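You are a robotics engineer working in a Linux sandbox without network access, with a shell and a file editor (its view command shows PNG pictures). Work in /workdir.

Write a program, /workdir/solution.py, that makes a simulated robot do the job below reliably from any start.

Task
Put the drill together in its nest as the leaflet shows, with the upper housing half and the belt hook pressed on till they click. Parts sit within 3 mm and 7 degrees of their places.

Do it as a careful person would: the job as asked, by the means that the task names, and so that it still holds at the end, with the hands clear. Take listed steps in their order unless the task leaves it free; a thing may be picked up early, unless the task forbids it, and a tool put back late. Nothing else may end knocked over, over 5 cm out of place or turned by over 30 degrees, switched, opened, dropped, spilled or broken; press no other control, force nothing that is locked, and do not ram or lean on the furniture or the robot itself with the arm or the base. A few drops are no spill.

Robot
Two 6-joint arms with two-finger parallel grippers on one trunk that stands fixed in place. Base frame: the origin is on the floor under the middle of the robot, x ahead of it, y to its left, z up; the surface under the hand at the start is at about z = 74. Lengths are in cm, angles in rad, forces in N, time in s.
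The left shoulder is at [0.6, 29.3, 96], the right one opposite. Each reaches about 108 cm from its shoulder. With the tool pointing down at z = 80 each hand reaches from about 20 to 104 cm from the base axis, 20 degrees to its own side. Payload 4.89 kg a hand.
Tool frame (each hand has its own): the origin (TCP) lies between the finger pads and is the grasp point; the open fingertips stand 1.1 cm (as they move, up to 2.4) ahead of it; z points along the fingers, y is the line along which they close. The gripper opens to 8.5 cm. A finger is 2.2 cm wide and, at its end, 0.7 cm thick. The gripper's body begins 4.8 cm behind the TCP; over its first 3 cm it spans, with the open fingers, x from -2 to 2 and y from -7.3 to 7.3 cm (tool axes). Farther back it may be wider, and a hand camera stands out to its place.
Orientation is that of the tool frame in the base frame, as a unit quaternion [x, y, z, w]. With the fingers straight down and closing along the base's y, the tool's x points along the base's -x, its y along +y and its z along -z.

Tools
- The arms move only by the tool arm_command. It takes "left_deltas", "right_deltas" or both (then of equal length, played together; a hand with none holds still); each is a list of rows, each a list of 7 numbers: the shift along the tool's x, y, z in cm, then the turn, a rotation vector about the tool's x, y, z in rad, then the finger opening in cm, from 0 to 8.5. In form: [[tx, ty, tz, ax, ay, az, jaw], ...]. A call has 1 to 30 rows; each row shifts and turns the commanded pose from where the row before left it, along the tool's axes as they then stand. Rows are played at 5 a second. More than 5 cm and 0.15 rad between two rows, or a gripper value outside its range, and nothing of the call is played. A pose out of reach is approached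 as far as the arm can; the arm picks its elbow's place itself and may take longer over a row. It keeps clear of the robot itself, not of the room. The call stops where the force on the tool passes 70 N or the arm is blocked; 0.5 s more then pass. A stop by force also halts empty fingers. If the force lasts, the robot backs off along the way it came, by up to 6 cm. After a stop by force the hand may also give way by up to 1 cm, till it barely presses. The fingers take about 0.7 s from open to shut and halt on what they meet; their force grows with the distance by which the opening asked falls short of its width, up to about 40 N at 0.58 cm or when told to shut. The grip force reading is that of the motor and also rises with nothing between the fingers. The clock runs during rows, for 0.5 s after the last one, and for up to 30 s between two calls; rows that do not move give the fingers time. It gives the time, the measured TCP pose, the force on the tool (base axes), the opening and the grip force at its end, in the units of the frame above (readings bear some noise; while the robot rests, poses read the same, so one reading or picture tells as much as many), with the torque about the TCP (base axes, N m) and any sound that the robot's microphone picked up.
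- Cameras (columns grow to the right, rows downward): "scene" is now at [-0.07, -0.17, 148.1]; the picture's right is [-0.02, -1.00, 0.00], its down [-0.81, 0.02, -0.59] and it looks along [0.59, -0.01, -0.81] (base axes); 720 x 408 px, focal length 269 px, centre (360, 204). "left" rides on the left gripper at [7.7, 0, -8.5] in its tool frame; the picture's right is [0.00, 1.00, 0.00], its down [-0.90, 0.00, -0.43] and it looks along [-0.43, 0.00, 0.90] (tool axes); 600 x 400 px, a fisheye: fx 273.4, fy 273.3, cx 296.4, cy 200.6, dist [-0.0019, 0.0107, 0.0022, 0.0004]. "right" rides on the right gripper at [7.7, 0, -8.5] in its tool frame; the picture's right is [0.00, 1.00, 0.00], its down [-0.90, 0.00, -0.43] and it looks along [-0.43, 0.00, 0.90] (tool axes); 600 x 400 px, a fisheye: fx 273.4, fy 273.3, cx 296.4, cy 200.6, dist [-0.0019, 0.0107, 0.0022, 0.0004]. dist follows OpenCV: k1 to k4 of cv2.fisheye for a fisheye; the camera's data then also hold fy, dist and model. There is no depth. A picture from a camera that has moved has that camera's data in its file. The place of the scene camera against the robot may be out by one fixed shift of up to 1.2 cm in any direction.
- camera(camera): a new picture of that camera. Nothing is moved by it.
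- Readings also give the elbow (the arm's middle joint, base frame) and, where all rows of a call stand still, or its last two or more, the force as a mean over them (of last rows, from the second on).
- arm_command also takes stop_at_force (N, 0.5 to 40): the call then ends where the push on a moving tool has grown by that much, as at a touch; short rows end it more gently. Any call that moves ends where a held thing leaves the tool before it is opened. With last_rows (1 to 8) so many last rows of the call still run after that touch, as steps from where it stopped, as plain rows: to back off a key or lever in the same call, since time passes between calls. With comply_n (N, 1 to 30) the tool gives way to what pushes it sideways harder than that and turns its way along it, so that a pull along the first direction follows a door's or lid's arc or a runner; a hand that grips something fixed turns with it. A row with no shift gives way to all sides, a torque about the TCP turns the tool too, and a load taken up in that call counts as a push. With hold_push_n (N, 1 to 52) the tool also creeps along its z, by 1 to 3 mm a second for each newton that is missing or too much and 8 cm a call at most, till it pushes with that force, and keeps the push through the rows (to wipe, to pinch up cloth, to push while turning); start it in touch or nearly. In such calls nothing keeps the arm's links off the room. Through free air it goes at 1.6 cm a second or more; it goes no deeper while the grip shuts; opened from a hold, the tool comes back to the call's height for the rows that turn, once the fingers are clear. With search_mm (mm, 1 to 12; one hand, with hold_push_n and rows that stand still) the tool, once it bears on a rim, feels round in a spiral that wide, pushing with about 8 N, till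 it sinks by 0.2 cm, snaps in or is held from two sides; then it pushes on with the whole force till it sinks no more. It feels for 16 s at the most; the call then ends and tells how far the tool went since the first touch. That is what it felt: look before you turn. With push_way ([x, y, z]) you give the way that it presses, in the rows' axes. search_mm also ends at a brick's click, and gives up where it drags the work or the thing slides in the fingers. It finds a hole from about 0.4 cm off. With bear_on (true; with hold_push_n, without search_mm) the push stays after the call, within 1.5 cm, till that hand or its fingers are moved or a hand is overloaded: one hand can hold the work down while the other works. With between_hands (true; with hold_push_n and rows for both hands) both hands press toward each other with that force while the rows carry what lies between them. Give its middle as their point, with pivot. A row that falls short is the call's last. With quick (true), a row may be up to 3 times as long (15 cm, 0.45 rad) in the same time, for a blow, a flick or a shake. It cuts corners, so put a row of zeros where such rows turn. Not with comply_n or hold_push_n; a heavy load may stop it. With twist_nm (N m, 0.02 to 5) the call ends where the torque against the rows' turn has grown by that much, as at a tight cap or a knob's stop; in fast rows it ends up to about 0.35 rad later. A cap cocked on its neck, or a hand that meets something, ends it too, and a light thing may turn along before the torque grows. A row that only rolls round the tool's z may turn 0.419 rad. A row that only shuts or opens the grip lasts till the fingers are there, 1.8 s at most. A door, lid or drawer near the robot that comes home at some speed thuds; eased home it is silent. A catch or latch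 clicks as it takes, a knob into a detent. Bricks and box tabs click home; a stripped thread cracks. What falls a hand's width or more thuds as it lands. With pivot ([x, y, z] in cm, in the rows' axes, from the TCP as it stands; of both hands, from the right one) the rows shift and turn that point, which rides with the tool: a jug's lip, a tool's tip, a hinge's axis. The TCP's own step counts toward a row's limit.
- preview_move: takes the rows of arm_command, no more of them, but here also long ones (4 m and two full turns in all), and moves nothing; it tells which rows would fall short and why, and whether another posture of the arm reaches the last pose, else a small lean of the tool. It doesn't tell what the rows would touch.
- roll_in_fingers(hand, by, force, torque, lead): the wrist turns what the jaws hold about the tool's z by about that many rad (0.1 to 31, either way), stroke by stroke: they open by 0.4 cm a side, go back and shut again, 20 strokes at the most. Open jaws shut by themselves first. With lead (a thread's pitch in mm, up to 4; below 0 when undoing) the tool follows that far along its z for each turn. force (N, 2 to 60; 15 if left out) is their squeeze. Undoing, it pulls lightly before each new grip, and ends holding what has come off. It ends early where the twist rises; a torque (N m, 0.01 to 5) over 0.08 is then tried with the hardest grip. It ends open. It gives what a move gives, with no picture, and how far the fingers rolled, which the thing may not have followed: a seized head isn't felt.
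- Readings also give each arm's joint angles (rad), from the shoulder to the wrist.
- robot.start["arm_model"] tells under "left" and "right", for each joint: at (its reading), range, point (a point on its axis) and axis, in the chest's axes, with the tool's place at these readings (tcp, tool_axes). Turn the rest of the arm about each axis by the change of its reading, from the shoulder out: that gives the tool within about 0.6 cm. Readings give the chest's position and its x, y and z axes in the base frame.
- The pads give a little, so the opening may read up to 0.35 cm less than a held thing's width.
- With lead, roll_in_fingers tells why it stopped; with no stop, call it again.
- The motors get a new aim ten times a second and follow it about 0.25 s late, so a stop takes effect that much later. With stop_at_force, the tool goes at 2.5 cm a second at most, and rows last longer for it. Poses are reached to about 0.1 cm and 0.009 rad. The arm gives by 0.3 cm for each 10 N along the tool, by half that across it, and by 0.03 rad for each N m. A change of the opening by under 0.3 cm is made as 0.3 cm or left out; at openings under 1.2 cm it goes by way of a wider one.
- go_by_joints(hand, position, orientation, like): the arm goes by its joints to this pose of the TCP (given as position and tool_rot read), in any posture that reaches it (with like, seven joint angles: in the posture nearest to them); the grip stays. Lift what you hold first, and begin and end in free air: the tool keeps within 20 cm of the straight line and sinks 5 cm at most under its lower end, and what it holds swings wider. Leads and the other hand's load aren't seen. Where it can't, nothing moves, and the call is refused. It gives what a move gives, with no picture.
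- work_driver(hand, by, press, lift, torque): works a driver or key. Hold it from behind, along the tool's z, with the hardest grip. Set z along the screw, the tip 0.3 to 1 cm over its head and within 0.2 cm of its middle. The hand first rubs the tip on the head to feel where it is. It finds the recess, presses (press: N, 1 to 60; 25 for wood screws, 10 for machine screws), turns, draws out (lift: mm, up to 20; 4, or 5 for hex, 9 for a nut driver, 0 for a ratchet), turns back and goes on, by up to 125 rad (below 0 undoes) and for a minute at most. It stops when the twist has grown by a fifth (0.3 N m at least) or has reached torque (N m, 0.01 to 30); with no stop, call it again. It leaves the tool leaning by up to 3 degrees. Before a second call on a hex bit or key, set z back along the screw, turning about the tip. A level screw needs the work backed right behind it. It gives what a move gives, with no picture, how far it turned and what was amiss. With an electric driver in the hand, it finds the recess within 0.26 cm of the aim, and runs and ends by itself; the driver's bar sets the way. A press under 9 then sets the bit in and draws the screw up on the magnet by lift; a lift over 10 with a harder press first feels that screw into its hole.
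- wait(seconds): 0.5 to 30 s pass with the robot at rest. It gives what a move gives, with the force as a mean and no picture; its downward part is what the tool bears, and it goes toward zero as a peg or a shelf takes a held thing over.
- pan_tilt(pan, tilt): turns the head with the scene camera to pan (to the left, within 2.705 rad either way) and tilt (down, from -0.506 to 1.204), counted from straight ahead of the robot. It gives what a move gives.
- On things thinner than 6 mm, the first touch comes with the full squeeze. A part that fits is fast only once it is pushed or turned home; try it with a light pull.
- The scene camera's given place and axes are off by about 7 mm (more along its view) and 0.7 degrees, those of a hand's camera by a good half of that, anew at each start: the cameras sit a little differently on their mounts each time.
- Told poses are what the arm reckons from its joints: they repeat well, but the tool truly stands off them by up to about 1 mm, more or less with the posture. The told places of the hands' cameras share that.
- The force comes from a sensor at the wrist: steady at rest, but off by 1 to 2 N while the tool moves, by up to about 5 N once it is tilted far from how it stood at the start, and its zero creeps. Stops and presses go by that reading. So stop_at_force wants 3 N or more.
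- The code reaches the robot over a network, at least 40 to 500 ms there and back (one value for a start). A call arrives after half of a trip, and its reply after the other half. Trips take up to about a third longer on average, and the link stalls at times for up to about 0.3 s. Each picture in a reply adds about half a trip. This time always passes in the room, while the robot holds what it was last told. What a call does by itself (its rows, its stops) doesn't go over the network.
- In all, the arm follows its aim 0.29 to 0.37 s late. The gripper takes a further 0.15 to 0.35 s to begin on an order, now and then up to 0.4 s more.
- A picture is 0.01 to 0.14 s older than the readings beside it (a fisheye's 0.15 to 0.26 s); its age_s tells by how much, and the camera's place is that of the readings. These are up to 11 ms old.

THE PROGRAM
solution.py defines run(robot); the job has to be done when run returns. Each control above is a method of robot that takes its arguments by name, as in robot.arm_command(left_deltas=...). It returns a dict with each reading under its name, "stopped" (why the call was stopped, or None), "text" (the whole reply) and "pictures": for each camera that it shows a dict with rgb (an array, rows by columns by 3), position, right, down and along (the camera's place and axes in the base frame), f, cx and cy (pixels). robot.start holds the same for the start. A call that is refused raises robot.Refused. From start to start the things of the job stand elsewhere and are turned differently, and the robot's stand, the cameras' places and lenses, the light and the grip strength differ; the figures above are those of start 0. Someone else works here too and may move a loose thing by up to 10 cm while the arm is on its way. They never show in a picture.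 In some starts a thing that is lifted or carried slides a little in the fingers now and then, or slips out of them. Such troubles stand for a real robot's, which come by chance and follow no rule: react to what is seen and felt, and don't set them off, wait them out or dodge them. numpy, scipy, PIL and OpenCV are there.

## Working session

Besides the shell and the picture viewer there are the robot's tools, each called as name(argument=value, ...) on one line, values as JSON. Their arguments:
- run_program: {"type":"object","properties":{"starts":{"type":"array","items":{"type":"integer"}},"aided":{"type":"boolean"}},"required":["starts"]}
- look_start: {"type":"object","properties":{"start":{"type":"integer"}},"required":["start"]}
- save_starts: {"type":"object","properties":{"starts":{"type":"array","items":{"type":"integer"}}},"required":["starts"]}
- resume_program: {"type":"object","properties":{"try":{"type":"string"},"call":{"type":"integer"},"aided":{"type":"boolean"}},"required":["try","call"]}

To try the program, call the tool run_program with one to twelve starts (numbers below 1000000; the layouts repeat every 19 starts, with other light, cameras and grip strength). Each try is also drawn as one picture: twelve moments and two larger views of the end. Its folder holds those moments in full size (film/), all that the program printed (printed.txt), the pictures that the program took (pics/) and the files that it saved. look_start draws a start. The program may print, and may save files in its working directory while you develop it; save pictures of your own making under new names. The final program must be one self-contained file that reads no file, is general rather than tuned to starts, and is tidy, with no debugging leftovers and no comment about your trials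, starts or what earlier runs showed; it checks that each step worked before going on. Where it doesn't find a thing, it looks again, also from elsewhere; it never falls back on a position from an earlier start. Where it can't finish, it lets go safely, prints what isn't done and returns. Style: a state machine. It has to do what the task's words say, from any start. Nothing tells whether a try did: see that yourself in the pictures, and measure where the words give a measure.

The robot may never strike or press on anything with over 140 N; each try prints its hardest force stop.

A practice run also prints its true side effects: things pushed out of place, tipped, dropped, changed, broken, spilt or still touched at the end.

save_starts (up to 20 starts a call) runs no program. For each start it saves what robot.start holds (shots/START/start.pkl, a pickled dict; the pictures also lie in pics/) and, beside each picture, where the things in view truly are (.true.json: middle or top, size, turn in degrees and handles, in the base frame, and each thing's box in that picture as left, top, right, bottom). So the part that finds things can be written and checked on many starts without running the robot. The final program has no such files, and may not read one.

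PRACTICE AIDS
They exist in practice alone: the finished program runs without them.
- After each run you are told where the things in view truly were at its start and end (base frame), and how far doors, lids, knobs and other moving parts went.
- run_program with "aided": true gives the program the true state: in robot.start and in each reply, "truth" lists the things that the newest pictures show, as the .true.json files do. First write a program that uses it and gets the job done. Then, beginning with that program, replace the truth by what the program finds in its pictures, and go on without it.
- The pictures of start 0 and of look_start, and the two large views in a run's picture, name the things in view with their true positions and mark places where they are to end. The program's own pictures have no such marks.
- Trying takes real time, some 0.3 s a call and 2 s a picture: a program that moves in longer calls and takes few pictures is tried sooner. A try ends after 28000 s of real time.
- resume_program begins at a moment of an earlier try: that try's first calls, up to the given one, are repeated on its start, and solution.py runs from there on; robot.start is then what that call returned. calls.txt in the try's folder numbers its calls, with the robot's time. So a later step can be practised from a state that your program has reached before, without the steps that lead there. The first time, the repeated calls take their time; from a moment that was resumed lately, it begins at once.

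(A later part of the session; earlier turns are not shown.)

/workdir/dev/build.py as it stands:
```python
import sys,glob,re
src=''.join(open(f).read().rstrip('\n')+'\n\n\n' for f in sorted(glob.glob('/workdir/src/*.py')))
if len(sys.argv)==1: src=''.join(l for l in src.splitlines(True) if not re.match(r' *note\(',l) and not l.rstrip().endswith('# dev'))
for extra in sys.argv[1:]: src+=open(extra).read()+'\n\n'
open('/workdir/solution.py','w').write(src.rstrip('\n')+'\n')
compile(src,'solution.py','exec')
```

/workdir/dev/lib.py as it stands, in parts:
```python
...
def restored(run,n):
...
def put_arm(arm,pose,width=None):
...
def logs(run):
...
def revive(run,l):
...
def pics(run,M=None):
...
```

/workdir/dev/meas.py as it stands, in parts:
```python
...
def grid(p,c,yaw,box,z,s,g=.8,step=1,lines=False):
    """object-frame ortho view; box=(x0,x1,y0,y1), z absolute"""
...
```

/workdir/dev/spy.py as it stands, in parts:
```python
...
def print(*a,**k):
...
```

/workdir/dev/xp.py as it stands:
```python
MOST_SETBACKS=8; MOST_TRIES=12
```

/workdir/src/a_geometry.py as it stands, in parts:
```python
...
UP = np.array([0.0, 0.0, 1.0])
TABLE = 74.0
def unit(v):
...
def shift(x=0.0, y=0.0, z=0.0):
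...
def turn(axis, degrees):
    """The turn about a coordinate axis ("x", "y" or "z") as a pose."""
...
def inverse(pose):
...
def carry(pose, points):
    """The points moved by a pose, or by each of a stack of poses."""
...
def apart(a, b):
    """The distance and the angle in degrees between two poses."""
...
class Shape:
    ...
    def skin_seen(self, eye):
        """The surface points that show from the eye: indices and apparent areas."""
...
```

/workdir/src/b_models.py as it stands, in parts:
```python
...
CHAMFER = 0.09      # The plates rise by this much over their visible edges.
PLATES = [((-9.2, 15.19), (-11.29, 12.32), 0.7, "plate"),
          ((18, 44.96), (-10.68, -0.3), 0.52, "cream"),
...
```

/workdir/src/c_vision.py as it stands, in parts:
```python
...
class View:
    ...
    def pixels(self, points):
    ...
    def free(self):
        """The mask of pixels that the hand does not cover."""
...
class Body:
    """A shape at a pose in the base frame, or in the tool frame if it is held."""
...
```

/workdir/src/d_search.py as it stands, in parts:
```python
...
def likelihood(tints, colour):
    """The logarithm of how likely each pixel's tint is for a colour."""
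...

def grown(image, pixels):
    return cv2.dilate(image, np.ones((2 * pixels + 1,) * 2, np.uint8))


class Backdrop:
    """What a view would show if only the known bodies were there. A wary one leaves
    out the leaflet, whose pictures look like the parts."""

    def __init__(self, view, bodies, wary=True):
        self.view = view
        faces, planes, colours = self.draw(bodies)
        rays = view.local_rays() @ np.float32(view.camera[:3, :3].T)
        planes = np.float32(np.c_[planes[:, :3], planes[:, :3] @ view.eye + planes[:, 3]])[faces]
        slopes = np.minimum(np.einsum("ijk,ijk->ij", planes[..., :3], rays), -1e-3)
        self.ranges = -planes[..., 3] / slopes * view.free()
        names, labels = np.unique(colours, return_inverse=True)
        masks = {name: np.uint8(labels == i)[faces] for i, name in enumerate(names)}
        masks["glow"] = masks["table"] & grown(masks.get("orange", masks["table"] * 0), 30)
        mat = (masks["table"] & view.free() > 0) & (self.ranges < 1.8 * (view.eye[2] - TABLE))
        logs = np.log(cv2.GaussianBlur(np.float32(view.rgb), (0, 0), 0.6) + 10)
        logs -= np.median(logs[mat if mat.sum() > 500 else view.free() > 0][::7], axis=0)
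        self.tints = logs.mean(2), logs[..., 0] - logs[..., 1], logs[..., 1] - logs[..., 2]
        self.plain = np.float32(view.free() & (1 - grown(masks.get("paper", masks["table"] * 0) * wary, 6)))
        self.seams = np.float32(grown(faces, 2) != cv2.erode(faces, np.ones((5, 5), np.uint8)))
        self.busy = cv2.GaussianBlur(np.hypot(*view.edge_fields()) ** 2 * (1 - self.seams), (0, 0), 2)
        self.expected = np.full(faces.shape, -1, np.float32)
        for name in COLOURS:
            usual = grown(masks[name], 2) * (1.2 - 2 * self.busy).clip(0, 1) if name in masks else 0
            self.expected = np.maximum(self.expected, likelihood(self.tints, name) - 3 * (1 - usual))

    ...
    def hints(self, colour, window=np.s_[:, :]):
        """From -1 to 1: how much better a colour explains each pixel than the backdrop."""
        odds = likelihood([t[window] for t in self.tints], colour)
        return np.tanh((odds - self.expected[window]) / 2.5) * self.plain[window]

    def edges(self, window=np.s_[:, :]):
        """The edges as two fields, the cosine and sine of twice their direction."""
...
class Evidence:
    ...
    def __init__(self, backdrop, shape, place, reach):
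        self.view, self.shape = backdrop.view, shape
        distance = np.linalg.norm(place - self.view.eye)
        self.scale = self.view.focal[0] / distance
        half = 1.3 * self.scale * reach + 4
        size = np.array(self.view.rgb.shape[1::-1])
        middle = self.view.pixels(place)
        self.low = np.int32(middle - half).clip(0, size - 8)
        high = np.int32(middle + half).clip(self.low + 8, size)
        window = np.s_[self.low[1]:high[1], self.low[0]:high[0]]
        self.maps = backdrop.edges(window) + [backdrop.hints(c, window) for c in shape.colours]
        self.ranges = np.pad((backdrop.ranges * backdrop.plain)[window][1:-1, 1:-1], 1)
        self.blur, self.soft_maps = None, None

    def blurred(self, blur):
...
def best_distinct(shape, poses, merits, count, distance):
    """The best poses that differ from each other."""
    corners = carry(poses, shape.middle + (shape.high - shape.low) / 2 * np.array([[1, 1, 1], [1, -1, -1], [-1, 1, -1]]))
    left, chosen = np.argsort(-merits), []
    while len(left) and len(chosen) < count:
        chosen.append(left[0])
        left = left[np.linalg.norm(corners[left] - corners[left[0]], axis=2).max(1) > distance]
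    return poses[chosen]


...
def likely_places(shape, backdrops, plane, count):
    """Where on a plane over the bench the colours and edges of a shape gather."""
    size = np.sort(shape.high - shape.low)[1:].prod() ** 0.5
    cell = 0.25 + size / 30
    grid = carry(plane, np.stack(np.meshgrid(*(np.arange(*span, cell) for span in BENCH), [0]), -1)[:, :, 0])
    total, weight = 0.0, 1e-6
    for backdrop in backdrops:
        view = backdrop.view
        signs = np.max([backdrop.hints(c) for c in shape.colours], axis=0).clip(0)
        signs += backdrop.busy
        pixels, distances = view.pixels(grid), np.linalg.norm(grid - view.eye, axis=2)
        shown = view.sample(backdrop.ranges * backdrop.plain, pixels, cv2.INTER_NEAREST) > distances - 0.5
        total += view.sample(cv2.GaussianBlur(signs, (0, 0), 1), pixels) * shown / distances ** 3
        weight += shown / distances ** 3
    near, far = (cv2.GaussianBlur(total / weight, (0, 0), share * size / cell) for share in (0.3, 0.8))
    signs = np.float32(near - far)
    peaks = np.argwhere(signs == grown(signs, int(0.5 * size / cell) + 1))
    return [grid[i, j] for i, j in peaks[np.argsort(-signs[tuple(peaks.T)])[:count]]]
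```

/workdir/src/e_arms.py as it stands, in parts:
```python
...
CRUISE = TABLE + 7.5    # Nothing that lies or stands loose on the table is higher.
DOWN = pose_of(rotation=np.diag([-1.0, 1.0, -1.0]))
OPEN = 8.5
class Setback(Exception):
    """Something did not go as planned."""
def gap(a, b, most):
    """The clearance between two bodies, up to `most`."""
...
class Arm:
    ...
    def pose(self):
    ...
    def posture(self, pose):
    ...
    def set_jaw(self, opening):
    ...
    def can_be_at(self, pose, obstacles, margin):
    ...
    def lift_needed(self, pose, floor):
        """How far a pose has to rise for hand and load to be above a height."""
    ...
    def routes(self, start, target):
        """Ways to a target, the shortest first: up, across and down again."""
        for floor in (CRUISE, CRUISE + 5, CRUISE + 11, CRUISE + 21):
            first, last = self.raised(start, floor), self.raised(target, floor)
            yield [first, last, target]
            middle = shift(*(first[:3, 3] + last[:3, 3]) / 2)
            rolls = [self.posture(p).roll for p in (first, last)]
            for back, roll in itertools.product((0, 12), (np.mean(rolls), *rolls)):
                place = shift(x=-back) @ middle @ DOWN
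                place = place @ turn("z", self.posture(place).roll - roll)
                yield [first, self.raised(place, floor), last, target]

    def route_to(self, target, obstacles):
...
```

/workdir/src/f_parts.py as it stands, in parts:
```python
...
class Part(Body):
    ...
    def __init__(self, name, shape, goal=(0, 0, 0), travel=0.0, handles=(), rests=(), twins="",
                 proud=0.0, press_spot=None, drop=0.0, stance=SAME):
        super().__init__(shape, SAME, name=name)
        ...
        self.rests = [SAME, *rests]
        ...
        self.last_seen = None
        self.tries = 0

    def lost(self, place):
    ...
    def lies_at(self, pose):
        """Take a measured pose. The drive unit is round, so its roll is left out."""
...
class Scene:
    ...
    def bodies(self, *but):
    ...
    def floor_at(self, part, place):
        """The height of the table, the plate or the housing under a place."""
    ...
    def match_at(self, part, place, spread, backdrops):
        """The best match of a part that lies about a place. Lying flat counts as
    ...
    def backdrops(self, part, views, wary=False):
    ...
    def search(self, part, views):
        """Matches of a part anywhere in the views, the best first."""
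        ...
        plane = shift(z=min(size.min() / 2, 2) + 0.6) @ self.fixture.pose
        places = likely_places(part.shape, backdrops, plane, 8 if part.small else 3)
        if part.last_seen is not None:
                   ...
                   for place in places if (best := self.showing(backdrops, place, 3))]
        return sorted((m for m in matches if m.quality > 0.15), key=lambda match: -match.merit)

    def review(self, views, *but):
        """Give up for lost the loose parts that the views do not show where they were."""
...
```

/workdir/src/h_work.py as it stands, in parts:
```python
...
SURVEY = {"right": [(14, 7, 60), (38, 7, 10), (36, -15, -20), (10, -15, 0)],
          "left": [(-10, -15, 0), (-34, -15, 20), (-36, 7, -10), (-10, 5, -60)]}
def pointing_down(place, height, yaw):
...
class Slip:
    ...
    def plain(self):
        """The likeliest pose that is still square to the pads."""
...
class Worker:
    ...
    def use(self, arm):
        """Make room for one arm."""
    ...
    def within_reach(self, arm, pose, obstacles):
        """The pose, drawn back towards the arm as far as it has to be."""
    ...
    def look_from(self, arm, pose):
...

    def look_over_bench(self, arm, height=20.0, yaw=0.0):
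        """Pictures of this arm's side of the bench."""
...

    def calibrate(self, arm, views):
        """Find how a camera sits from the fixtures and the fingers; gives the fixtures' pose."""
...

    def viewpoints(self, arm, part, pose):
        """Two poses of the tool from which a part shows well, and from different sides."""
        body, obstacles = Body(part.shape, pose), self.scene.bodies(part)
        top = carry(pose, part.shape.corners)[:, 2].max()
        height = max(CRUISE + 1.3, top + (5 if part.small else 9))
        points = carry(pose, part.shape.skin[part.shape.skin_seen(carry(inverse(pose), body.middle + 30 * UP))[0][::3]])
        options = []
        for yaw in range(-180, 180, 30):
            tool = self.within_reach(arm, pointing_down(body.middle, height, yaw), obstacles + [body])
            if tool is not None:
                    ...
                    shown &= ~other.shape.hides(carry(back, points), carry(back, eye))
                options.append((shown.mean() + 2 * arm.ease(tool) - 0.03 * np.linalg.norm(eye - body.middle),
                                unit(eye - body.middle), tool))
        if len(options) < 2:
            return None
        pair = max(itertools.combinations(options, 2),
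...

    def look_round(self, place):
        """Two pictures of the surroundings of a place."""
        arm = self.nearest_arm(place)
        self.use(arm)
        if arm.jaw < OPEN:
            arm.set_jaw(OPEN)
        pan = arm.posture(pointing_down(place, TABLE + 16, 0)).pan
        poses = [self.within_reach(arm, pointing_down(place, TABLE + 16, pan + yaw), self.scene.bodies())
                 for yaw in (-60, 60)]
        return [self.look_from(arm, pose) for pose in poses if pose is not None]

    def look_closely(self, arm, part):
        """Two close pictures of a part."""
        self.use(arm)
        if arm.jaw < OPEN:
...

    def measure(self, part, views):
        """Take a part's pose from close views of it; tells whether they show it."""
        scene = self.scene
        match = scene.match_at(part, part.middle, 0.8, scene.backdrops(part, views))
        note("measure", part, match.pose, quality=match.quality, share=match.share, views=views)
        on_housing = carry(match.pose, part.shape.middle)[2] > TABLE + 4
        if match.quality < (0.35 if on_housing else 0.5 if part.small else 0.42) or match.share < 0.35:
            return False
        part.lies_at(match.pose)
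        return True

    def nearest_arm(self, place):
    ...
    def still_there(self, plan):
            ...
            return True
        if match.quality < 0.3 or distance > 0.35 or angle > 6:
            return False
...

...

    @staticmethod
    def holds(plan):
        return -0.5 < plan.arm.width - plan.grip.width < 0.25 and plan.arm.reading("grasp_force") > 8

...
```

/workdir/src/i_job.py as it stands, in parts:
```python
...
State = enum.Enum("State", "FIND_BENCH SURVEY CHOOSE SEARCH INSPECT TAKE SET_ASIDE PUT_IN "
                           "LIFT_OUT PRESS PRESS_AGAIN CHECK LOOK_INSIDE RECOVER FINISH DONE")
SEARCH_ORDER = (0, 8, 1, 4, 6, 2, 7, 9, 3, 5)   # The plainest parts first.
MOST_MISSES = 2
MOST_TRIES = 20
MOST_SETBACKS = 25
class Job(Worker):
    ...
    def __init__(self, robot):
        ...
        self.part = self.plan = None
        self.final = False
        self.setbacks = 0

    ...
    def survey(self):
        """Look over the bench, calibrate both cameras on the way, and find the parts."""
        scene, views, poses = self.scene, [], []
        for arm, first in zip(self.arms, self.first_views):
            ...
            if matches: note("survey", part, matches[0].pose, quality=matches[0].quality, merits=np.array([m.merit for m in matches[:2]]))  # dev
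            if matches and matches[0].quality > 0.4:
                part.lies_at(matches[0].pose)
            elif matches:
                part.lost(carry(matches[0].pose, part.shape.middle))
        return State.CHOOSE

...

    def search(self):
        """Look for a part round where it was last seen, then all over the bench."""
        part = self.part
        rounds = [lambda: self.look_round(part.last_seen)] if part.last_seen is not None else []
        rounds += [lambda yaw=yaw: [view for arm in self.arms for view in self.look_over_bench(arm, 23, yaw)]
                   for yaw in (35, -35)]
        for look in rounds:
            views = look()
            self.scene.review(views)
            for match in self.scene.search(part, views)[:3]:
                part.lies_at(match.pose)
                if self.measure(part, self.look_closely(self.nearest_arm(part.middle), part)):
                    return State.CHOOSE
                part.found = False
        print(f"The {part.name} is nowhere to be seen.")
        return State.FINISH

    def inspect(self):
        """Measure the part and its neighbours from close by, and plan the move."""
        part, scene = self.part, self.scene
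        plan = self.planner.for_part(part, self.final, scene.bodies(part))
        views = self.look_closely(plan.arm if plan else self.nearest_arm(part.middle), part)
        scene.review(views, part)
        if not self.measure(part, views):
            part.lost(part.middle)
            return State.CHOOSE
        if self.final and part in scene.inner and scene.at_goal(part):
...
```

```bash
cd /workdir && cp -r src /tmp/src_ctx8a && python - <<'E'
import sys; sys.path.insert(0,'dev'); from ed import *
f='src/d_search.py'
sub(f,'''def grown(image, pixels):
    return cv2.dilate(image, np.ones((2 * pixels + 1,) * 2, np.uint8))
''','''def grown(image, pixels):
    return cv2.dilate(image, np.ones((2 * pixels + 1,) * 2, np.uint8))


def broad(signs, pixels):
    """What is left of a map of signs without the patches narrower than so many pixels."""
    disc = cv2.getStructuringElement(cv2.MORPH_ELLIPSE, (int(pixels) | 1,) * 2)
    return cv2.morphologyEx(cv2.blur(np.float32(signs), (3, 3)).clip(0), cv2.MORPH_OPEN, disc)
''')
sub(f,'''        self.expected = np.full(faces.shape, -1, np.float32)
''','''        self.trays = masks.get("cream", 0) & view.free() > 0
        self.expected = np.full(faces.shape, -1, np.float32)
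''')
sub(f,'''        odds = likelihood([t[window] for t in self.tints], colour)
        return np.tanh((odds - self.expected[window]) / 2.5) * self.plain[window]
''','''        odds = likelihood([t[window] for t in self.tints], colour) - self.expected[window]
        if colour == "white" and self.trays.any():
            # An overexposed tray falls short of white in its blue alone.
            blue = cv2.GaussianBlur(np.float32(self.view.rgb[..., 2]), (0, 0), 0.8)
            beyond = blue[window] - min(np.percentile(blue[self.trays], 96) + 2, 249)
            odds = np.where(self.trays[window], np.maximum(odds, 0.8 * beyond), odds)
        return np.float32(np.tanh(odds / 2.5) * self.plain[window])

    def small_hints(self, colour, pixels):
        """The hints without those of broad patches, such as glare."""
        hints = self.hints(colour)
        return (hints - 1.3 * broad(hints, pixels)).clip(-1)
''')
sub(f,'''        self.maps = backdrop.edges(window) + [backdrop.hints(c, window) for c in shape.colours]
''','''        self.maps = backdrop.edges(window) + [
            backdrop.small_hints(c, 2 * self.scale)[window] if c == "white" else backdrop.hints(c, window)
            for c in shape.colours]
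''')
sub(f,'''    corners = carry(poses, shape.middle + (shape.high - shape.low) / 2 * np.array([[1, 1, 1], [1, -1, -1], [-1, 1, -1]]))
''','''    half = (shape.high - shape.low) / 2
    corners = carry(poses, shape.middle + half * np.array([[1, 1, 1], [1, -1, -1], [-1, 1, -1]]))
''')
sub(f,'''    total, weight = 0.0, 1e-6
''','''    total, weight = np.zeros(grid.shape[:2]), 1e-6
''')
sub(f,'''    near, far = (cv2.GaussianBlur(total / weight, (0, 0), share * size / cell) for share in (0.3, 0.8))
''','''    signs = total / weight - broad(total / weight, 1.6 * size / cell)
    near, far = (cv2.GaussianBlur(signs, (0, 0), share * size / cell) for share in (0.3, 0.8))
''')
f='src/f_parts.py'
sub(f,"plane, 8 if part.small else 3)","plane, 10 if part.small else 3)")
sub(f,"key=lambda match: -match.merit)","key=lambda match: -match.merit * match.edges)")
sub(f,"if m.quality > 0.15), key","if min(m.quality, m.edges) > 0.15), key")
sub(f,'''    @staticmethod
    def showing(''','''    def least_quality(self, part, place):
        """How well close views have to agree with a part at a place. It shows
        poorly on the housing, and a white one on the trays."""
        height = self.floor_at(part, place) - TABLE
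        if place[2] > TABLE + 4 or ("white" in part.shape.colours and 0 < height < NEST_PLATE):
            return 0.33
        return 0.5 if part.small else 0.42

    @staticmethod
    def showing(''')
f='src/b_models.py'
sub(f,'''PLATES = [((-9.2, 15.19), (-11.29, 12.32), 0.7, "plate"),''','''NEST_PLATE = 0.7
PLATES = [((-9.2, 15.19), (-11.29, 12.32), NEST_PLATE, "plate"),''')
f='src/e_arms.py'
sub(f,"for back, roll in itertools.product((0, 12), (np.mean(rolls), *rolls)):\n                place = shift(x=-back) @ middle @ DOWN",
      "for ahead, roll in itertools.product((0, -12, 14), (np.mean(rolls), *rolls)):\n                place = shift(x=ahead) @ middle @ DOWN")
f='src/h_work.py'
sub(f,'''        on_housing = carry(match.pose, part.shape.middle)[2] > TABLE + 4
        if match.quality < (0.35 if on_housing else 0.5 if part.small else 0.42) or match.share < 0.35:
            return False
''','''        least = scene.least_quality(part, carry(match.pose, part.shape.middle))
        if match.quality < least or match.edges < 0.19 or match.share < 0.35:
            return False
''')
sub(f,'''        if match.quality < 0.3 or distance > 0.35 or angle > 6:''','''        if match.quality < 0.6 * self.scene.least_quality(part, part.middle) or distance > 0.35 or angle > 6:''')
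sub(f,'quality=match.quality, share=match.share, views=views)','quality=match.quality, edges=match.edges, share=match.share, views=views)')
E
cd dev; export OMP_NUM_THREADS=1 OPENBLAS_NUM_THREADS=1; cat > t48.py <<'E'
from lib import *
place=np.array((58.4,-31.6,75.5))
for run in sorted(glob.glob('/workdir/runs/033*')):
    run=run.split('/')[-1]; L=logs(run)
    sets=[revive(run,l) for l in L if l['tag'] in('close','bench')]
    w=restored(run,22); sets.append((w,pics(run,{a.name:a.mount for a in w.arms})[:10]))
    for w,V in sets:
        sc=w.scene; part=sc.parts[5]; s=f'{run[9:]} {len(V):2}'
        part.found=False; part.last_seen=None
        M=sc.search(part,V); tr=[(i,m) for i,m in enumerate(M) if np.linalg.norm(m.pose[:3,3]-place)<.5]; fa=[m for m in M if np.linalg.norm(m.pose[:3,3]-place)>2]
        s+=' | '+(f'#{tr[0][0]} q{tr[0][1].quality:.2f} e{tr[0][1].edges:.2f} m{tr[0][1].merit:.2f}' if tr else ' '*20)+(f' F q{fa[0].quality:.2f} e{fa[0].edges:.2f} m{fa[0].merit:.2f}' if fa else ' '*20)
        print(s,flush=True)
E
python t48.py
```

```text
14  2 | #0 q0.52 e0.31 m1.79 F q0.52 e0.18 m1.87
14  2 | #0 q0.48 e0.25 m1.53 F q0.16 e0.15 m0.08
14  4 | #0 q0.41 e0.20 m1.33                    
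14  4 | #0 q0.46 e0.25 m1.45 F q0.15 e0.15 m0.06
14 10 | #0 q0.48 e0.29 m1.39 F q0.38 e0.15 m1.07
33  2 | #0 q0.53 e0.36 m1.72 F q0.35 e0.28 m0.79
33  2 | #0 q0.50 e0.28 m1.59 F q0.38 e0.31 m1.09
33  4 | #0 q0.41 e0.27 m1.24 F q0.37 e0.25 m0.33
33  4 | #0 q0.39 e0.23 m1.16 F q0.15 e0.31 m-0.02
33 10 | #0 q0.54 e0.31 m1.53                    
52  2 | #0 q0.53 e0.34 m1.76 F q0.39 e0.28 m0.73
52  2 | #0 q0.49 e0.25 m1.54 F q0.18 e0.16 m0.14
52  4 | #0 q0.40 e0.22 m1.25 F q0.51 e0.31 m0.58
52  4 | #0 q0.38 e0.20 m1.07                    
52 10 | #0 q0.47 e0.26 m1.39                    
71  2 | #0 q0.43 e0.34 m1.27 F q0.42 e0.19 m1.19
71  2 | #0 q0.39 e0.27 m1.09 F q0.32 e0.18 m0.88
71  4 | #0 q0.27 e0.26 m0.53 F q0.16 e0.23 m0.09
71  4 | #0 q0.28 e0.26 m0.56 F q0.29 e0.15 m0.35
71 10 | #1 q0.34 e0.28 m0.73 F q0.33 e0.31 m0.88
90  2 | #0 q0.48 e0.31 m1.55 F q0.37 e0.24 m0.37
90  2 | #0 q0.48 e0.29 m1.48 F q0.34 e0.26 m0.98
90  4 | #0 q0.34 e0.23 m0.95 F q0.29 e0.23 m0.17
90  4 | #0 q0.39 e0.23 m1.13                    
90 10 | #0 q0.44 e0.28 m1.26                    
```

```bash
cd /workdir && python - <<'E'
import sys; sys.path.insert(0,'dev'); from ed import *
f='src/h_work.py'
sub(f,"if match.quality < least or match.edges < 0.19 or match.share < 0.35:","if match.quality < (least if match.edges > 0.22 else 0.6) or match.share < 0.35:")
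E
cd dev; export OMP_NUM_THREADS=1 OPENBLAS_NUM_THREADS=1; cat > t49.py <<'E'
from lib import *
runs=[r.split('/')[-1] for r in sorted(glob.glob('/workdir/runs/03[12]*')+glob.glob('/workdir/runs/029*')+glob.glob('/workdir/runs/02[67]*'))]
seen=set()
for run in runs:
    n=int(run.split('start')[1])
    if n%19 in seen or not os.path.exists(f'/workdir/runs/{run}/state_18.pkl'): continue
    seen.add(n%19)
    w=restored(run,18); sc=w.scene; V=pics(run,{a.name:a.mount for a in w.arms})[:10]
    T=logs(run)[0]['truth']
    for p in sc.parts: p.found=False; p.last_seen=None
    s=f'{n:3} '
    for i in SEARCH_ORDER:
        p=sc.parts[i]; M=sc.search(p,V); t=T.get(p.name)
        if not M: s+=f' {p.name[:3]}:NONE'; continue
        k=[j for j,m in enumerate(M) if t and np.linalg.norm(carry(m.pose,p.shape.middle)-t['centre'])<1]
        s+=f" {p.name[:3]}:{'' if k[:1]==[0] else 'XX'+str(k)}{M[0].quality:.2f}/{M[0].merit:.1f}"
        if M[0].quality>.4 and M[0].merit>3: p.lies_at(M[0].pose)
    print(s,flush=True)
E
time python t49.py
```

```text
 23  low:0.88/132.3 upp:0.97/131.7 dri:0.76/57.9 ter:0.86/11.4 gea:0.83/3.6 spe:0.80/10.5 rev:0.62/2.3 bel:0.80/10.3 mot:0.43/5.4 lam:0.68/2.8
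 32  low:0.88/122.0 upp:1.07/150.3 dri:0.62/40.5 ter:0.65/6.4 gea:0.93/3.5 spe:0.69/8.4 rev:0.54/1.8 bel:0.74/9.4 mot:0.53/7.1 lam:0.71/3.1
 34  low:0.86/137.4 upp:0.98/101.6 dri:0.67/47.8 ter:0.83/11.9 gea:0.83/3.9 spe:0.62/7.8 rev:XX[1]0.34/1.8 bel:0.81/9.6 mot:0.66/8.8 lam:0.58/2.3
 24  low:0.85/116.6 upp:0.98/124.3 dri:0.64/34.9 ter:0.80/9.0 gea:0.72/2.9 spe:0.90/12.1 rev:0.62/2.2 bel:0.75/9.2 mot:0.42/5.1 lam:0.85/3.1
 25  low:0.91/127.3 upp:0.96/116.2 dri:0.79/56.4 ter:0.85/9.5 gea:0.80/3.5 spe:0.74/9.8 rev:0.62/2.2 bel:0.78/9.3 mot:0.59/7.7 lam:0.60/2.5
 26  low:0.84/130.8 upp:0.99/109.3 dri:0.61/32.8 ter:0.81/12.0 gea:0.90/3.9 spe:0.77/10.4 rev:0.58/2.2 bel:0.78/9.8 mot:0.48/6.0 lam:0.66/2.7
 28  low:0.86/130.7 upp:1.05/107.7 dri:0.71/51.5 ter:0.99/9.5 gea:1.05/5.4 spe:0.74/8.3 rev:0.63/2.1 bel:0.79/10.2 mot:0.73/11.2 lam:0.66/2.7
 27  low:0.87/115.5 upp:1.01/146.3 dri:0.74/53.0 ter:0.85/9.8 gea:0.81/3.7 spe:0.92/12.1 rev:0.61/2.2 bel:0.80/10.3 mot:0.74/11.6 lam:0.73/3.1
 29  low:0.84/131.5 upp:1.04/144.1 dri:0.79/59.4 ter:0.93/8.1 gea:0.90/4.2 spe:0.76/9.6 rev:0.62/2.0 bel:0.78/9.8 mot:0.51/7.0 lam:0.75/3.3
 40  low:0.89/118.7 upp:1.00/136.0 dri:0.70/48.5 ter:0.92/13.6 gea:0.81/3.5 spe:0.89/12.0 rev:0.61/2.1 bel:0.79/9.9 mot:0.56/7.7 lam:0.77/3.4
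 41  low:0.85/117.0 upp:0.97/102.4 dri:0.43/26.1 ter:0.92/10.0 gea:0.72/3.0 spe:0.85/11.1 rev:0.62/2.6 bel:0.64/7.3 mot:0.68/10.1 lam:0.54/1.9
 52  low:0.82/118.9 upp:0.91/91.2 dri:0.65/45.5 ter:0.82/8.6 gea:0.79/3.2 spe:0.76/10.1 rev:0.57/2.1 bel:0.84/11.6 mot:XX[1]0.49/6.1 lam:0.49/1.5
Still running in the background as job /tmp/bash_jobs.1000/dcd1eea76f67 (pid 8771).
```

```bash
cd /workdir && python - <<'E'
import sys; sys.path.insert(0,'dev'); from ed import *
f='src/h_work.py'
cut(f,'''    def look_over_bench(self''','''    def calibrate(self''','''    def look_about(self, arm, poses):
        """Pictures from those of the poses that the arm can get to, or near to."""
        self.use(arm)
        views = []
        for pose in poses:
            pose = self.within_reach(arm, pose, self.scene.bodies())
            if pose is not None and arm.route_to(pose, self.scene.bodies()):
                views.append(self.look_from(arm, pose))
        return views

    def look_over_bench(self, arm, height=20.0, yaw=0.0):
        """Pictures of this arm's side of the bench."""
        return self.look_about(arm, [
            pointing_down(carry(self.scene.fixture.pose, (x, y, 0)), TABLE + height, angle + yaw)
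            for x, y, angle in SURVEY[arm.name]])

''')
cut(f,'''    def look_round(self''','''    def measure(self''','''    def look_round(self, place):
        """Two pictures of the surroundings of a place."""
        arm = self.nearest_arm(place)
        pan = arm.posture(pointing_down(place, TABLE + 16, 0)).pan
        return self.look_about(arm, [pointing_down(place, TABLE + 16, pan + yaw) for yaw in (-60, 60)])

    def look_closely(self, first, part):
        """Close pictures of a part, by the other hand if the first cannot get there."""
        for arm in sorted(self.arms, key=lambda arm: arm is not first):
            if views := self.look_about(arm, self.viewpoints(arm, part)):
                return views
        return []

''')
sub(f,'''    def viewpoints(self, arm, part, pose):
        """Two poses of the tool from which a part shows well, and from different sides."""
        body, obstacles = Body(part.shape, pose), self.scene.bodies(part)
''','''    def viewpoints(self, arm, part):
        """Two poses of the tool from which a part shows well, and from different sides."""
        pose, obstacles = part.pose, self.scene.bodies(part)
''')
sub(f,'''        points = carry(pose, part.shape.skin[part.shape.skin_seen(carry(inverse(pose), body.middle + 30 * UP))[0][::3]])
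        options = []
        for yaw in range(-180, 180, 30):
            tool = self.within_reach(arm, pointing_down(body.middle, height, yaw), obstacles + [body])''','''        upturned, _ = part.shape.skin_seen(carry(inverse(pose), part.middle + 30 * UP))
        points = carry(pose, part.shape.skin[upturned[::3]])
        options = []
        for yaw in range(10 * (part.tries % 3) - 190, 170, 30):
            tool = self.within_reach(arm, pointing_down(part.middle, height, yaw), obstacles + [part])''')
sub(f,'''np.linalg.norm(eye - body.middle),
                                unit(eye - body.middle), tool))
        if len(options) < 2:
            return None''','''np.linalg.norm(eye - part.middle),
                                unit(eye - part.middle), tool))
        if len(options) < 2:
            return []''')
sub(f,'''        scene = self.scene
        match = scene.match_at(part, part.middle, 0.8, scene.backdrops(part, views))''','''        if not views:
            return False
        scene = self.scene
        match = scene.match_at(part, part.middle, 0.8, scene.backdrops(part, views))''')
sub(f,'''        scene = self.scene
        if part is not scene.lower and gap(scene.upper''','''        if not views:
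            raise Setback(f"neither hand can get a look at the {part.name}")
        scene = self.scene
        if part is not scene.lower and gap(scene.upper''')
f='src/i_job.py'
cut(f,'''    def search(self):''','''    def inspect(self):''','''    def search(self):
        """Look for a part, and go close to each place where it seems to lie."""
        part, tried = self.part, []
        for views in self.sweeps(part):
            self.scene.review(views)
            matches = [match for match in self.scene.search(part, views)
                       if all(apart(match.pose, pose)[0] > 0.7 for pose in tried)]
            for match in matches[:3]:
                part.lies_at(match.pose)
                if self.measure(part, self.look_closely(self.nearest_arm(part.middle), part)):
                    return State.CHOOSE
                part.found = False
                tried.append(match.pose)
        part.searches += 1
        if part.searches < MOST_SEARCHES:
            return State.CHOOSE
        print(f"The {part.name} is nowhere to be seen.")
        return State.FINISH

    def sweeps(self, part):
        """Sets of pictures that may show a part: round where it was last seen, then of the whole bench."""
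        yield self.survey_views if part.last_seen is None else self.look_round(part.last_seen)
        for height, yaw in ((23, 35), (16, -35)):
            yield [view for arm in self.arms for view in self.look_over_bench(arm, height, yaw + 20 * part.searches)]

''')
sub(f,"MOST_MISSES = 2\n","MOST_SEARCHES = 3\nMOST_MISSES = 2\n")
sub(f,'''        self.final = False
        self.setbacks = 0''','''        self.survey_views = []
        self.final = False
        self.setbacks = 0''')
sub(f,'''        """Look over the bench, calibrate both cameras on the way, and find the parts."""''','''        """Look over the bench, calibrate both cameras on the way, and find the parts.
        What shows only faintly from so far is left to the search."""''')
sub(f,'''            if matches and matches[0].quality > 0.4:
                part.lies_at(matches[0].pose)
            elif matches:
                part.lost(carry(matches[0].pose, part.shape.middle))
''','''            if matches and matches[0].quality > 0.4 and matches[0].merit > 2.8:
                part.lies_at(matches[0].pose)
        self.survey_views = views
''')
f='src/f_parts.py'
sub(f,"        self.tries = 0\n","        self.tries = self.searches = 0\n")
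E
grep -n "set_jaw(OPEN)\|jaw < OPEN" src/*.py; cat /tmp/bash_jobs.1000/dcd1eea76f67/stdout | tail -8
```

```text
src/h_work.py:151:        if arm.jaw < OPEN:
src/h_work.py:152:            arm.set_jaw(OPEN)
src/h_work.py:161:        if arm.jaw < OPEN:
src/h_work.py:162:            arm.set_jaw(OPEN)
src/h_work.py:267:        arm.set_jaw(OPEN)
 26  low:0.84/130.8 upp:0.99/109.3 dri:0.61/32.8 ter:0.81/12.0 gea:0.90/3.9 spe:0.77/10.4 rev:0.58/2.2 bel:0.78/9.8 mot:0.48/6.0 lam:0.66/2.7
 28  low:0.86/130.7 upp:1.05/107.7 dri:0.71/51.5 ter:0.99/9.5 gea:1.05/5.4 spe:0.74/8.3 rev:0.63/2.1 bel:0.79/10.2 mot:0.73/11.2 lam:0.66/2.7
 27  low:0.87/115.5 upp:1.01/146.3 dri:0.74/53.0 ter:0.85/9.8 gea:0.81/3.7 spe:0.92/12.1 rev:0.61/2.2 bel:0.80/10.3 mot:0.74/11.6 lam:0.73/3.1
 29  low:0.84/131.5 upp:1.04/144.1 dri:0.79/59.4 ter:0.93/8.1 gea:0.90/4.2 spe:0.76/9.6 rev:0.62/2.0 bel:0.78/9.8 mot:0.51/7.0 lam:0.75/3.3
 40  low:0.89/118.7 upp:1.00/136.0 dri:0.70/48.5 ter:0.92/13.6 gea:0.81/3.5 spe:0.89/12.0 rev:0.61/2.1 bel:0.79/9.9 mot:0.56/7.7 lam:0.77/3.4
 41  low:0.85/117.0 upp:0.97/102.4 dri:0.43/26.1 ter:0.92/10.0 gea:0.72/3.0 spe:0.85/11.1 rev:0.62/2.6 bel:0.64/7.3 mot:0.68/10.1 lam:0.54/1.9
 52  low:0.82/118.9 upp:0.91/91.2 dri:0.65/45.5 ter:0.82/8.6 gea:0.79/3.2 spe:0.76/10.1 rev:0.57/2.1 bel:0.84/11.6 mot:XX[1]0.49/6.1 lam:0.49/1.5
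 54  low:0.89/146.5 upp:0.80/66.4 dri:0.82/62.8 ter:0.69/8.0 gea:0.88/4.0 spe:0.68/8.5 rev:0.59/1.6 bel:0.82/10.5 mot:0.68/9.8 lam:0.67/2.7Traceback (most recent call last):
  File "<stdin>", line 3, in <module>
  File "/workdir/dev/ed.py", line 6, in cut
    s=open(f).read(); i=s.index(start); j=s.index(end,i+1) if end else len(s); open(f,'w').write(s[:i]+new+s[j:])
      ~~~~^^^
FileNotFoundError: [Errno 2] No such file or directory: '/workdir/src/src/h_work.py'
```

```bash
cd /workdir && cat dev/ed.py; grep -c "small_hints" src/d_search.py
```

```text
def sub(f,a,b):
    f='/workdir/src/'+f if '/' not in f else f
    s=open(f).read(); assert s.count(a)==1,(f,a,s.count(a)); open(f,'w').write(s.replace(a,b))
def cut(f,start,end,new):
    f='/workdir/src/'+f
    s=open(f).read(); i=s.index(start); j=s.index(end,i+1) if end else len(s); open(f,'w').write(s[:i]+new+s[j:])
2
```

```bash
cd /workdir && python - <<'E'
import sys; sys.path.insert(0,'dev'); from ed import *
f='h_work.py'
cut(f,'''    def look_over_bench(self''','''    def calibrate(self''','''    def look_about(self, arm, poses):
        """Pictures from those of the poses that the arm can get to, or near to."""
        self.use(arm)
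        if arm.jaw < OPEN:
            arm.set_jaw(OPEN)
        views = []
        for pose in poses:
            pose = self.within_reach(arm, pose, self.scene.bodies())
            if pose is not None and arm.route_to(pose, self.scene.bodies()):
                views.append(self.look_from(arm, pose))
        return views

    def look_over_bench(self, arm, height=20.0, yaw=0.0):
        """Pictures of this arm's side of the bench."""
        return self.look_about(arm, [
            pointing_down(carry(self.scene.fixture.pose, (x, y, 0)), TABLE + height, angle + yaw)
            for x, y, angle in SURVEY[arm.name]])

''')
cut(f,'''    def look_round(self''','''    def measure(self''','''    def look_round(self, place):
        """Two pictures of the surroundings of a place."""
        arm = self.nearest_arm(place)
        pan = arm.posture(pointing_down(place, TABLE + 16, 0)).pan
        return self.look_about(arm, [pointing_down(place, TABLE + 16, pan + yaw) for yaw in (-60, 60)])

    def look_closely(self, first, part):
        """Close pictures of a part, by the other hand if the first cannot get there."""
        for arm in sorted(self.arms, key=lambda arm: arm is not first):
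            if views := self.look_about(arm, self.viewpoints(arm, part)):
                return views
        return []

''')
sub(f,'''    def viewpoints(self, arm, part, pose):
        """Two poses of the tool from which a part shows well, and from different sides."""
        body, obstacles = Body(part.shape, pose), self.scene.bodies(part)
''','''    def viewpoints(self, arm, part):
        """Two poses of the tool from which a part shows well, and from different sides."""
        pose, obstacles = part.pose, self.scene.bodies(part)
''')
sub(f,'''        points = carry(pose, part.shape.skin[part.shape.skin_seen(carry(inverse(pose), body.middle + 30 * UP))[0][::3]])
        options = []
        for yaw in range(-180, 180, 30):
            tool = self.within_reach(arm, pointing_down(body.middle, height, yaw), obstacles + [body])''','''        upturned, _ = part.shape.skin_seen(carry(inverse(pose), part.middle + 30 * UP))
        points = carry(pose, part.shape.skin[upturned[::3]])
        options = []
        for yaw in range(10 * (part.tries % 3) - 190, 170, 30):
            tool = self.within_reach(arm, pointing_down(part.middle, height, yaw), obstacles + [part])''')
sub(f,'''np.linalg.norm(eye - body.middle),
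                                unit(eye - body.middle), tool))
        if len(options) < 2:
            return None''','''np.linalg.norm(eye - part.middle),
                                unit(eye - part.middle), tool))
        if len(options) < 2:
            return []''')
sub(f,'''        scene = self.scene
        match = scene.match_at(part, part.middle, 0.8, scene.backdrops(part, views))''','''        if not views:
            return False
        scene = self.scene
        match = scene.match_at(part, part.middle, 0.8, scene.backdrops(part, views))''')
sub(f,'''        scene = self.scene
        if part is not scene.lower and gap(scene.upper''','''        if not views:
            raise Setback(f"neither hand can get a look at the {part.name}")
        scene = self.scene
        if part is not scene.lower and gap(scene.upper''')
f='i_job.py'
cut(f,'''    def search(self):''','''    def inspect(self):''','''    def search(self):
        """Look for a part, and go close to each place where it seems to lie."""
        part, tried = self.part, []
        for views in self.sweeps(part):
            self.scene.review(views)
            matches = [match for match in self.scene.search(part, views)
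                       if all(apart(match.pose, pose)[0] > 0.7 for pose in tried)]
            for match in matches[:3]:
                part.lies_at(match.pose)
                if self.measure(part, self.look_closely(self.nearest_arm(part.middle), part)):
                    return State.CHOOSE
                part.found = False
                tried.append(match.pose)
        part.searches += 1
        if part.searches < MOST_SEARCHES:
            return State.CHOOSE
        print(f"The {part.name} is nowhere to be seen.")
        return State.FINISH

    def sweeps(self, part):
        """Sets of pictures that may show a part: round where it was last seen, then of the whole bench."""
        yield self.survey_views if part.last_seen is None else self.look_round(part.last_seen)
        for height, yaw in ((23, 35), (16, -35)):
            yield [view for arm in self.arms for view in self.look_over_bench(arm, height, yaw + 20 * part.searches)]

''')
sub(f,"MOST_MISSES = 2\n","MOST_SEARCHES = 3\nMOST_MISSES = 2\n")
sub(f,'''        self.final = False
        self.setbacks = 0''','''        self.survey_views = []
        self.final = False
        self.setbacks = 0''')
sub(f,'''        """Look over the bench, calibrate both cameras on the way, and find the parts."""''','''        """Look over the bench, calibrate both cameras on the way, and find the parts.
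        What shows only faintly from so far is left to the search."""''')
sub(f,'''            if matches and matches[0].quality > 0.4:
                part.lies_at(matches[0].pose)
            elif matches:
                part.lost(carry(matches[0].pose, part.shape.middle))
''','''            if matches and matches[0].quality > 0.4 and matches[0].merit > 2.8:
                part.lies_at(matches[0].pose)
        self.survey_views = views
''')
f='f_parts.py'
sub(f,"        self.tries = 0\n","        self.tries = self.searches = 0\n")
E
grep -n "set_jaw(OPEN)\|jaw < OPEN" src/*.py; cat /tmp/bash_jobs.1000/dcd1eea76f67/stdout | tail -5
```

```text
src/h_work.py:109:        if arm.jaw < OPEN:
src/h_work.py:110:            arm.set_jaw(OPEN)
src/h_work.py:272:        arm.set_jaw(OPEN)
 40  low:0.89/118.7 upp:1.00/136.0 dri:0.70/48.5 ter:0.92/13.6 gea:0.81/3.5 spe:0.89/12.0 rev:0.61/2.1 bel:0.79/9.9 mot:0.56/7.7 lam:0.77/3.4
 41  low:0.85/117.0 upp:0.97/102.4 dri:0.43/26.1 ter:0.92/10.0 gea:0.72/3.0 spe:0.85/11.1 rev:0.62/2.6 bel:0.64/7.3 mot:0.68/10.1 lam:0.54/1.9
 52  low:0.82/118.9 upp:0.91/91.2 dri:0.65/45.5 ter:0.82/8.6 gea:0.79/3.2 spe:0.76/10.1 rev:0.57/2.1 bel:0.84/11.6 mot:XX[1]0.49/6.1 lam:0.49/1.5
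 54  low:0.89/146.5 upp:0.80/66.4 dri:0.82/62.8 ter:0.69/8.0 gea:0.88/4.0 spe:0.68/8.5 rev:0.59/1.6 bel:0.82/10.5 mot:0.68/9.8 lam:0.67/2.7
 56  low:0.87/114.8 upp:0.96/116.0 dri:0.87/64.6 ter:0.90/9.3 gea:0.73/3.1 spe:0.74/9.6 rev:0.59/1.9 bel:0.71/8.8 mot:0.70/10.5 lam:0.75/2.7
```

```bash
cd /workdir/dev && export OMP_NUM_THREADS=1 OPENBLAS_NUM_THREADS=1; cat > t50.py <<'E'
from lib import *
import time
rng=np.random.default_rng(0)
runs=[r.split('/')[-1] for r in sorted(glob.glob('/workdir/runs/03[12]*')+glob.glob('/workdir/runs/029*'))]
tot=bad=0; t0=time.time()
for run in runs[::2]:
    if not os.path.exists(f'/workdir/runs/{run}/state_18.pkl'): continue
    w=restored(run,18); sc=w.scene; obs=sc.bodies()
    for arm in w.arms:
        P=[pointing_down((35,58*arm.side),103,0)]
        while len(P)<14:
            pl=carry(sc.fixture.pose,(rng.uniform(-50,55),rng.uniform(-30,28),0))
            p=pointing_down(pl,TABLE+10,rng.uniform(-180,180))
            if rng.random()<.5: p=p@turn('y',rng.uniform(-60,60))@turn('x',rng.uniform(-20,20))
            p=shift(z=arm.lift_needed(p,CRUISE))@p
            if arm.can_be_at(p,obs,1.2): P.append(p)
        for a,b in list(zip(P,P[1:]))+[(P[0],p) for p in P[2:7]]+[(p,P[0]) for p in P[7:]]:
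            put_arm(arm,a,8.5); t=time.time(); r=arm.route_to(b,obs); tot+=1
            if r is None:
                bad+=1; A,B=arm.posture(a),arm.posture(b)
                print(run,arm.name,a[:3,3],b[:3,3],'roll',int(A.roll),int(B.roll),'bend',int(A.bend),int(B.bend),'lean',int(np.degrees(np.arccos(-a[2,2]))),int(np.degrees(np.arccos(-b[2,2]))),round(time.time()-t,1),flush=True)
print(bad,tot,time.time()-t0)
E
python t50.py
```

```text
0 350 13.447410583496094
```

```bash
cd /workdir; kill -- -$(cat /tmp/bash_jobs.1000/dcd1eea76f67/pid) 2>/dev/null; python dev/build.py dev/spy.py dev/xp.py
```

```text
(no output)
```

run_program(starts=[71,44,109,49,50], aided=true)

```text
start 71: the program ran to its end; ended at 844 s after 361 calls; force stops 0; side effects: none; picture: runs/034_start71/film.png
truly, at the start (base frame, cm): lower housing half middle [63.1, 28.3, 75.9], turned -88.0 degrees; drive unit middle [62.1, -7.2, 77.2], turned 14.0 degrees; speed trigger middle [61.0, 7.5, 75.7], turned 155.0 degrees; motor controller middle [46.9, -2.2, 75.4], turned -117.0 degrees; terminal block middle [36.7, -15.2, 75.4], turned 60.0 degrees; lamp module middle [58.4, -31.6, 75.5], turned 60.0 degrees; gear selector middle [44.0, -23.2, 74.9], turned 32.0 degrees; reversing bar middle [51.5, -33.5, 77.4], turned -90.0 degrees; upper housing half middle [52.4, 48.4, 76.3], turned -91.0 degrees; belt hook middle [40.8, 30.5, 74.7], turned 96.0 degrees; leaflet middle [90.6, 14.2, 87.3], turned -83.0 degrees
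truly, at the end (base frame, cm): lower housing half middle [60.0, 8.8, 77.1], turned -90.0 degrees; drive unit middle [66.8, 3.6, 78.8], turned -90.0 degrees; speed trigger middle [61.7, 8.4, 78.8], turned -90.0 degrees; terminal block middle [51.2, 9.5, 78.8], turned 89.0 degrees; reversing bar middle [64.0, 9.2, 78.8], turned -90.0 degrees; upper housing half middle [59.9, 8.8, 81.1], turned -90.0 degrees; belt hook middle [53.2, 8.8, 83.5], turned -90.0 degrees
lower housing half: in place
drive unit: in place
speed trigger: in place
motor controller: in place
terminal block: in place
lamp module: in place
gear selector: in place
reversing bar: in place
upper housing half: in place
belt hook: in place
The drill is put together.

start 44: the program ran to its end; ended at 930 s after 390 calls; force stops 0; side effects: none; picture: runs/034_start44/film.png
truly, at the start (base frame, cm): lower housing half middle [59.4, 3.0, 76.3], turned -90.0 degrees; drive unit middle [73.7, -65.8, 76.5], turned -142.0 degrees; speed trigger middle [46.2, -11.3, 75.3], turned 135.0 degrees; motor controller middle [47.8, -55.9, 75.2], turned 8.0 degrees; terminal block middle [55.9, -23.9, 76.2], turned -126.0 degrees; lamp module middle [69.9, -18.0, 75.7], turned 88.0 degrees; gear selector middle [60.9, -31.6, 75.7], turned -40.0 degrees; reversing bar middle [51.5, -58.5, 77.4], turned -90.0 degrees; upper housing half middle [51.8, 28.7, 76.3], turned 176.0 degrees; belt hook middle [73.7, -10.4, 74.7], turned 165.0 degrees; leaflet middle [88.0, -14.5, 87.3], turned -90.0 degrees
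truly, at the end (base frame, cm): lower housing half middle [60.0, -16.3, 77.1], turned -90.0 degrees; drive unit middle [66.8, -21.6, 78.7], turned -90.0 degrees; speed trigger middle [61.6, -16.7, 78.8], turned -91.0 degrees; terminal block middle [51.3, -15.6, 78.8], turned -91.0 degrees; gear selector middle [69.9, -18.2, 78.8], turned -90.0 degrees; reversing bar middle [63.9, -15.9, 78.8], turned -90.0 degrees; upper housing half middle [59.9, -16.3, 81.2], turned -90.0 degrees; belt hook middle [53.2, -16.3, 83.5], turned -91.0 degrees
lower housing half: in place
drive unit: in place
speed trigger: in place
motor controller: in place
terminal block: in place
lamp module: in place
gear selector: in place
reversing bar: in place
upper housing half: in place
belt hook: in place
The drill is put together.

start 109: the program ran to its end; ended at 880 s after 387 calls; force stops 0; side effects: none; picture: runs/034_start109/film.png
truly, at the start (base frame, cm): lower housing half middle [63.1, 28.3, 75.9], turned -88.0 degrees; drive unit middle [62.1, -7.2, 77.2], turned 14.0 degrees; speed trigger middle [61.0, 7.5, 75.7], turned 155.0 degrees; motor controller middle [46.9, -2.2, 75.4], turned -117.0 degrees; terminal block middle [36.7, -15.2, 75.4], turned 60.0 degrees; lamp module middle [58.4, -31.6, 75.5], turned 60.0 degrees; gear selector middle [44.0, -23.2, 74.9], turned 32.0 degrees; reversing bar middle [51.5, -33.5, 77.4], turned -90.0 degrees; upper housing half middle [52.4, 48.4, 76.3], turned -91.0 degrees; belt hook middle [40.8, 30.5, 74.7], turned 96.0 degrees
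truly, at the end (base frame, cm): lower housing half middle [59.9, 8.8, 77.1], turned -90.0 degrees; drive unit middle [66.8, 3.5, 78.8], turned -90.0 degrees; speed trigger middle [61.6, 8.4, 78.8], turned -90.0 degrees; terminal block middle [51.2, 9.4, 78.8], turned 90.0 degrees; reversing bar middle [63.9, 9.2, 78.8], turned -90.0 degrees; upper housing half middle [59.8, 8.8, 81.1], turned -90.0 degrees; belt hook middle [53.1, 8.8, 83.5], turned -89.0 degrees
lower housing half: in place
drive unit: in place
speed trigger: in place
motor controller: in place
terminal block: in place
lamp module: in place
gear selector: in place
reversing bar: in place
upper housing half: in place
belt hook: in place
The drill is put together.

start 49: the program ran to its end; ended at 865 s after 383 calls; force stops 0; side effects: none; picture: runs/034_start49/film.png
truly, at the start (base frame, cm): lower housing half middle [65.2, 13.2, 76.1], turned -64.0 degrees; drive unit middle [72.1, -26.4, 77.0], turned -8.0 degrees; speed trigger middle [59.7, -14.4, 74.9], turned 100.0 degrees; motor controller middle [70.4, -1.2, 75.7], turned 10.0 degrees; terminal block middle [57.1, -27.3, 75.4], turned 130.0 degrees; lamp module middle [58.1, -8.0, 74.9], turned -148.0 degrees; gear selector middle [86.3, -6.1, 75.7], turned 41.0 degrees; reversing bar middle [66.5, -38.5, 77.4], turned -90.0 degrees; upper housing half middle [74.1, 37.3, 76.3], turned -89.0 degrees; belt hook middle [75.5, 47.7, 74.7], turned -64.0 degrees
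truly, at the end (base frame, cm): lower housing half middle [75.0, 3.7, 77.1], turned -90.0 degrees; drive unit middle [81.8, -1.5, 78.7], turned -90.0 degrees; speed trigger middle [76.7, 3.3, 78.8], turned -90.0 degrees; terminal block middle [66.3, 4.4, 78.8], turned -90.0 degrees; upper housing half middle [74.9, 3.7, 81.1], turned -90.0 degrees; belt hook middle [68.2, 3.7, 83.5], turned -90.0 degrees
lower housing half: in place
drive unit: in place
speed trigger: in place
motor controller: in place
terminal block: in place
lamp module: in place
gear selector: in place
reversing bar: in place
upper housing half: in place
TAKE: the fingers did not close on the belt hook
belt hook: in place
The drill is put together.

start 50: the program ran to its end; ended at 854 s after 376 calls; force stops 0; side effects: none; picture: runs/034_start50/film.png
truly, at the start (base frame, cm): lower housing half middle [55.6, 16.0, 75.9], turned -60.0 degrees; drive unit middle [47.4, -13.9, 76.5], turned 88.0 degrees; speed trigger middle [62.8, -49.1, 74.9], turned -35.0 degrees; motor controller middle [71.8, -5.3, 75.7], turned 56.0 degrees; terminal block middle [78.3, -26.1, 76.0], turned -51.0 degrees; lamp module middle [57.0, -34.6, 74.7], turned 83.0 degrees; gear selector middle [87.2, -12.7, 74.5], turned -36.0 degrees; reversing bar middle [61.5, -38.5, 77.4], turned -90.0 degrees; upper housing half middle [58.7, 39.8, 76.3], turned 90.0 degrees; belt hook middle [72.6, 29.3, 74.7], turned 11.0 degrees; leaflet middle [95.2, 11.2, 87.3], turned -83.0 degrees
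truly, at the end (base frame, cm): lower housing half middle [70.0, 3.8, 77.1], turned -90.0 degrees; drive unit middle [76.8, -1.4, 78.8], turned -90.0 degrees; speed trigger middle [71.7, 3.4, 78.8], turned -90.0 degrees; terminal block middle [61.3, 4.5, 78.8], turned 90.0 degrees; reversing bar middle [73.9, 4.2, 78.8], turned -90.0 degrees; upper housing half middle [69.9, 3.8, 81.1], turned -90.0 degrees; belt hook middle [63.2, 3.8, 83.5], turned -90.0 degrees
lower housing half: in place
drive unit: in place
speed trigger: in place
motor controller: in place
terminal block: in place
lamp module: in place
gear selector: in place
reversing bar: in place
upper housing half: in place
belt hook: in place
The drill is put together.
```

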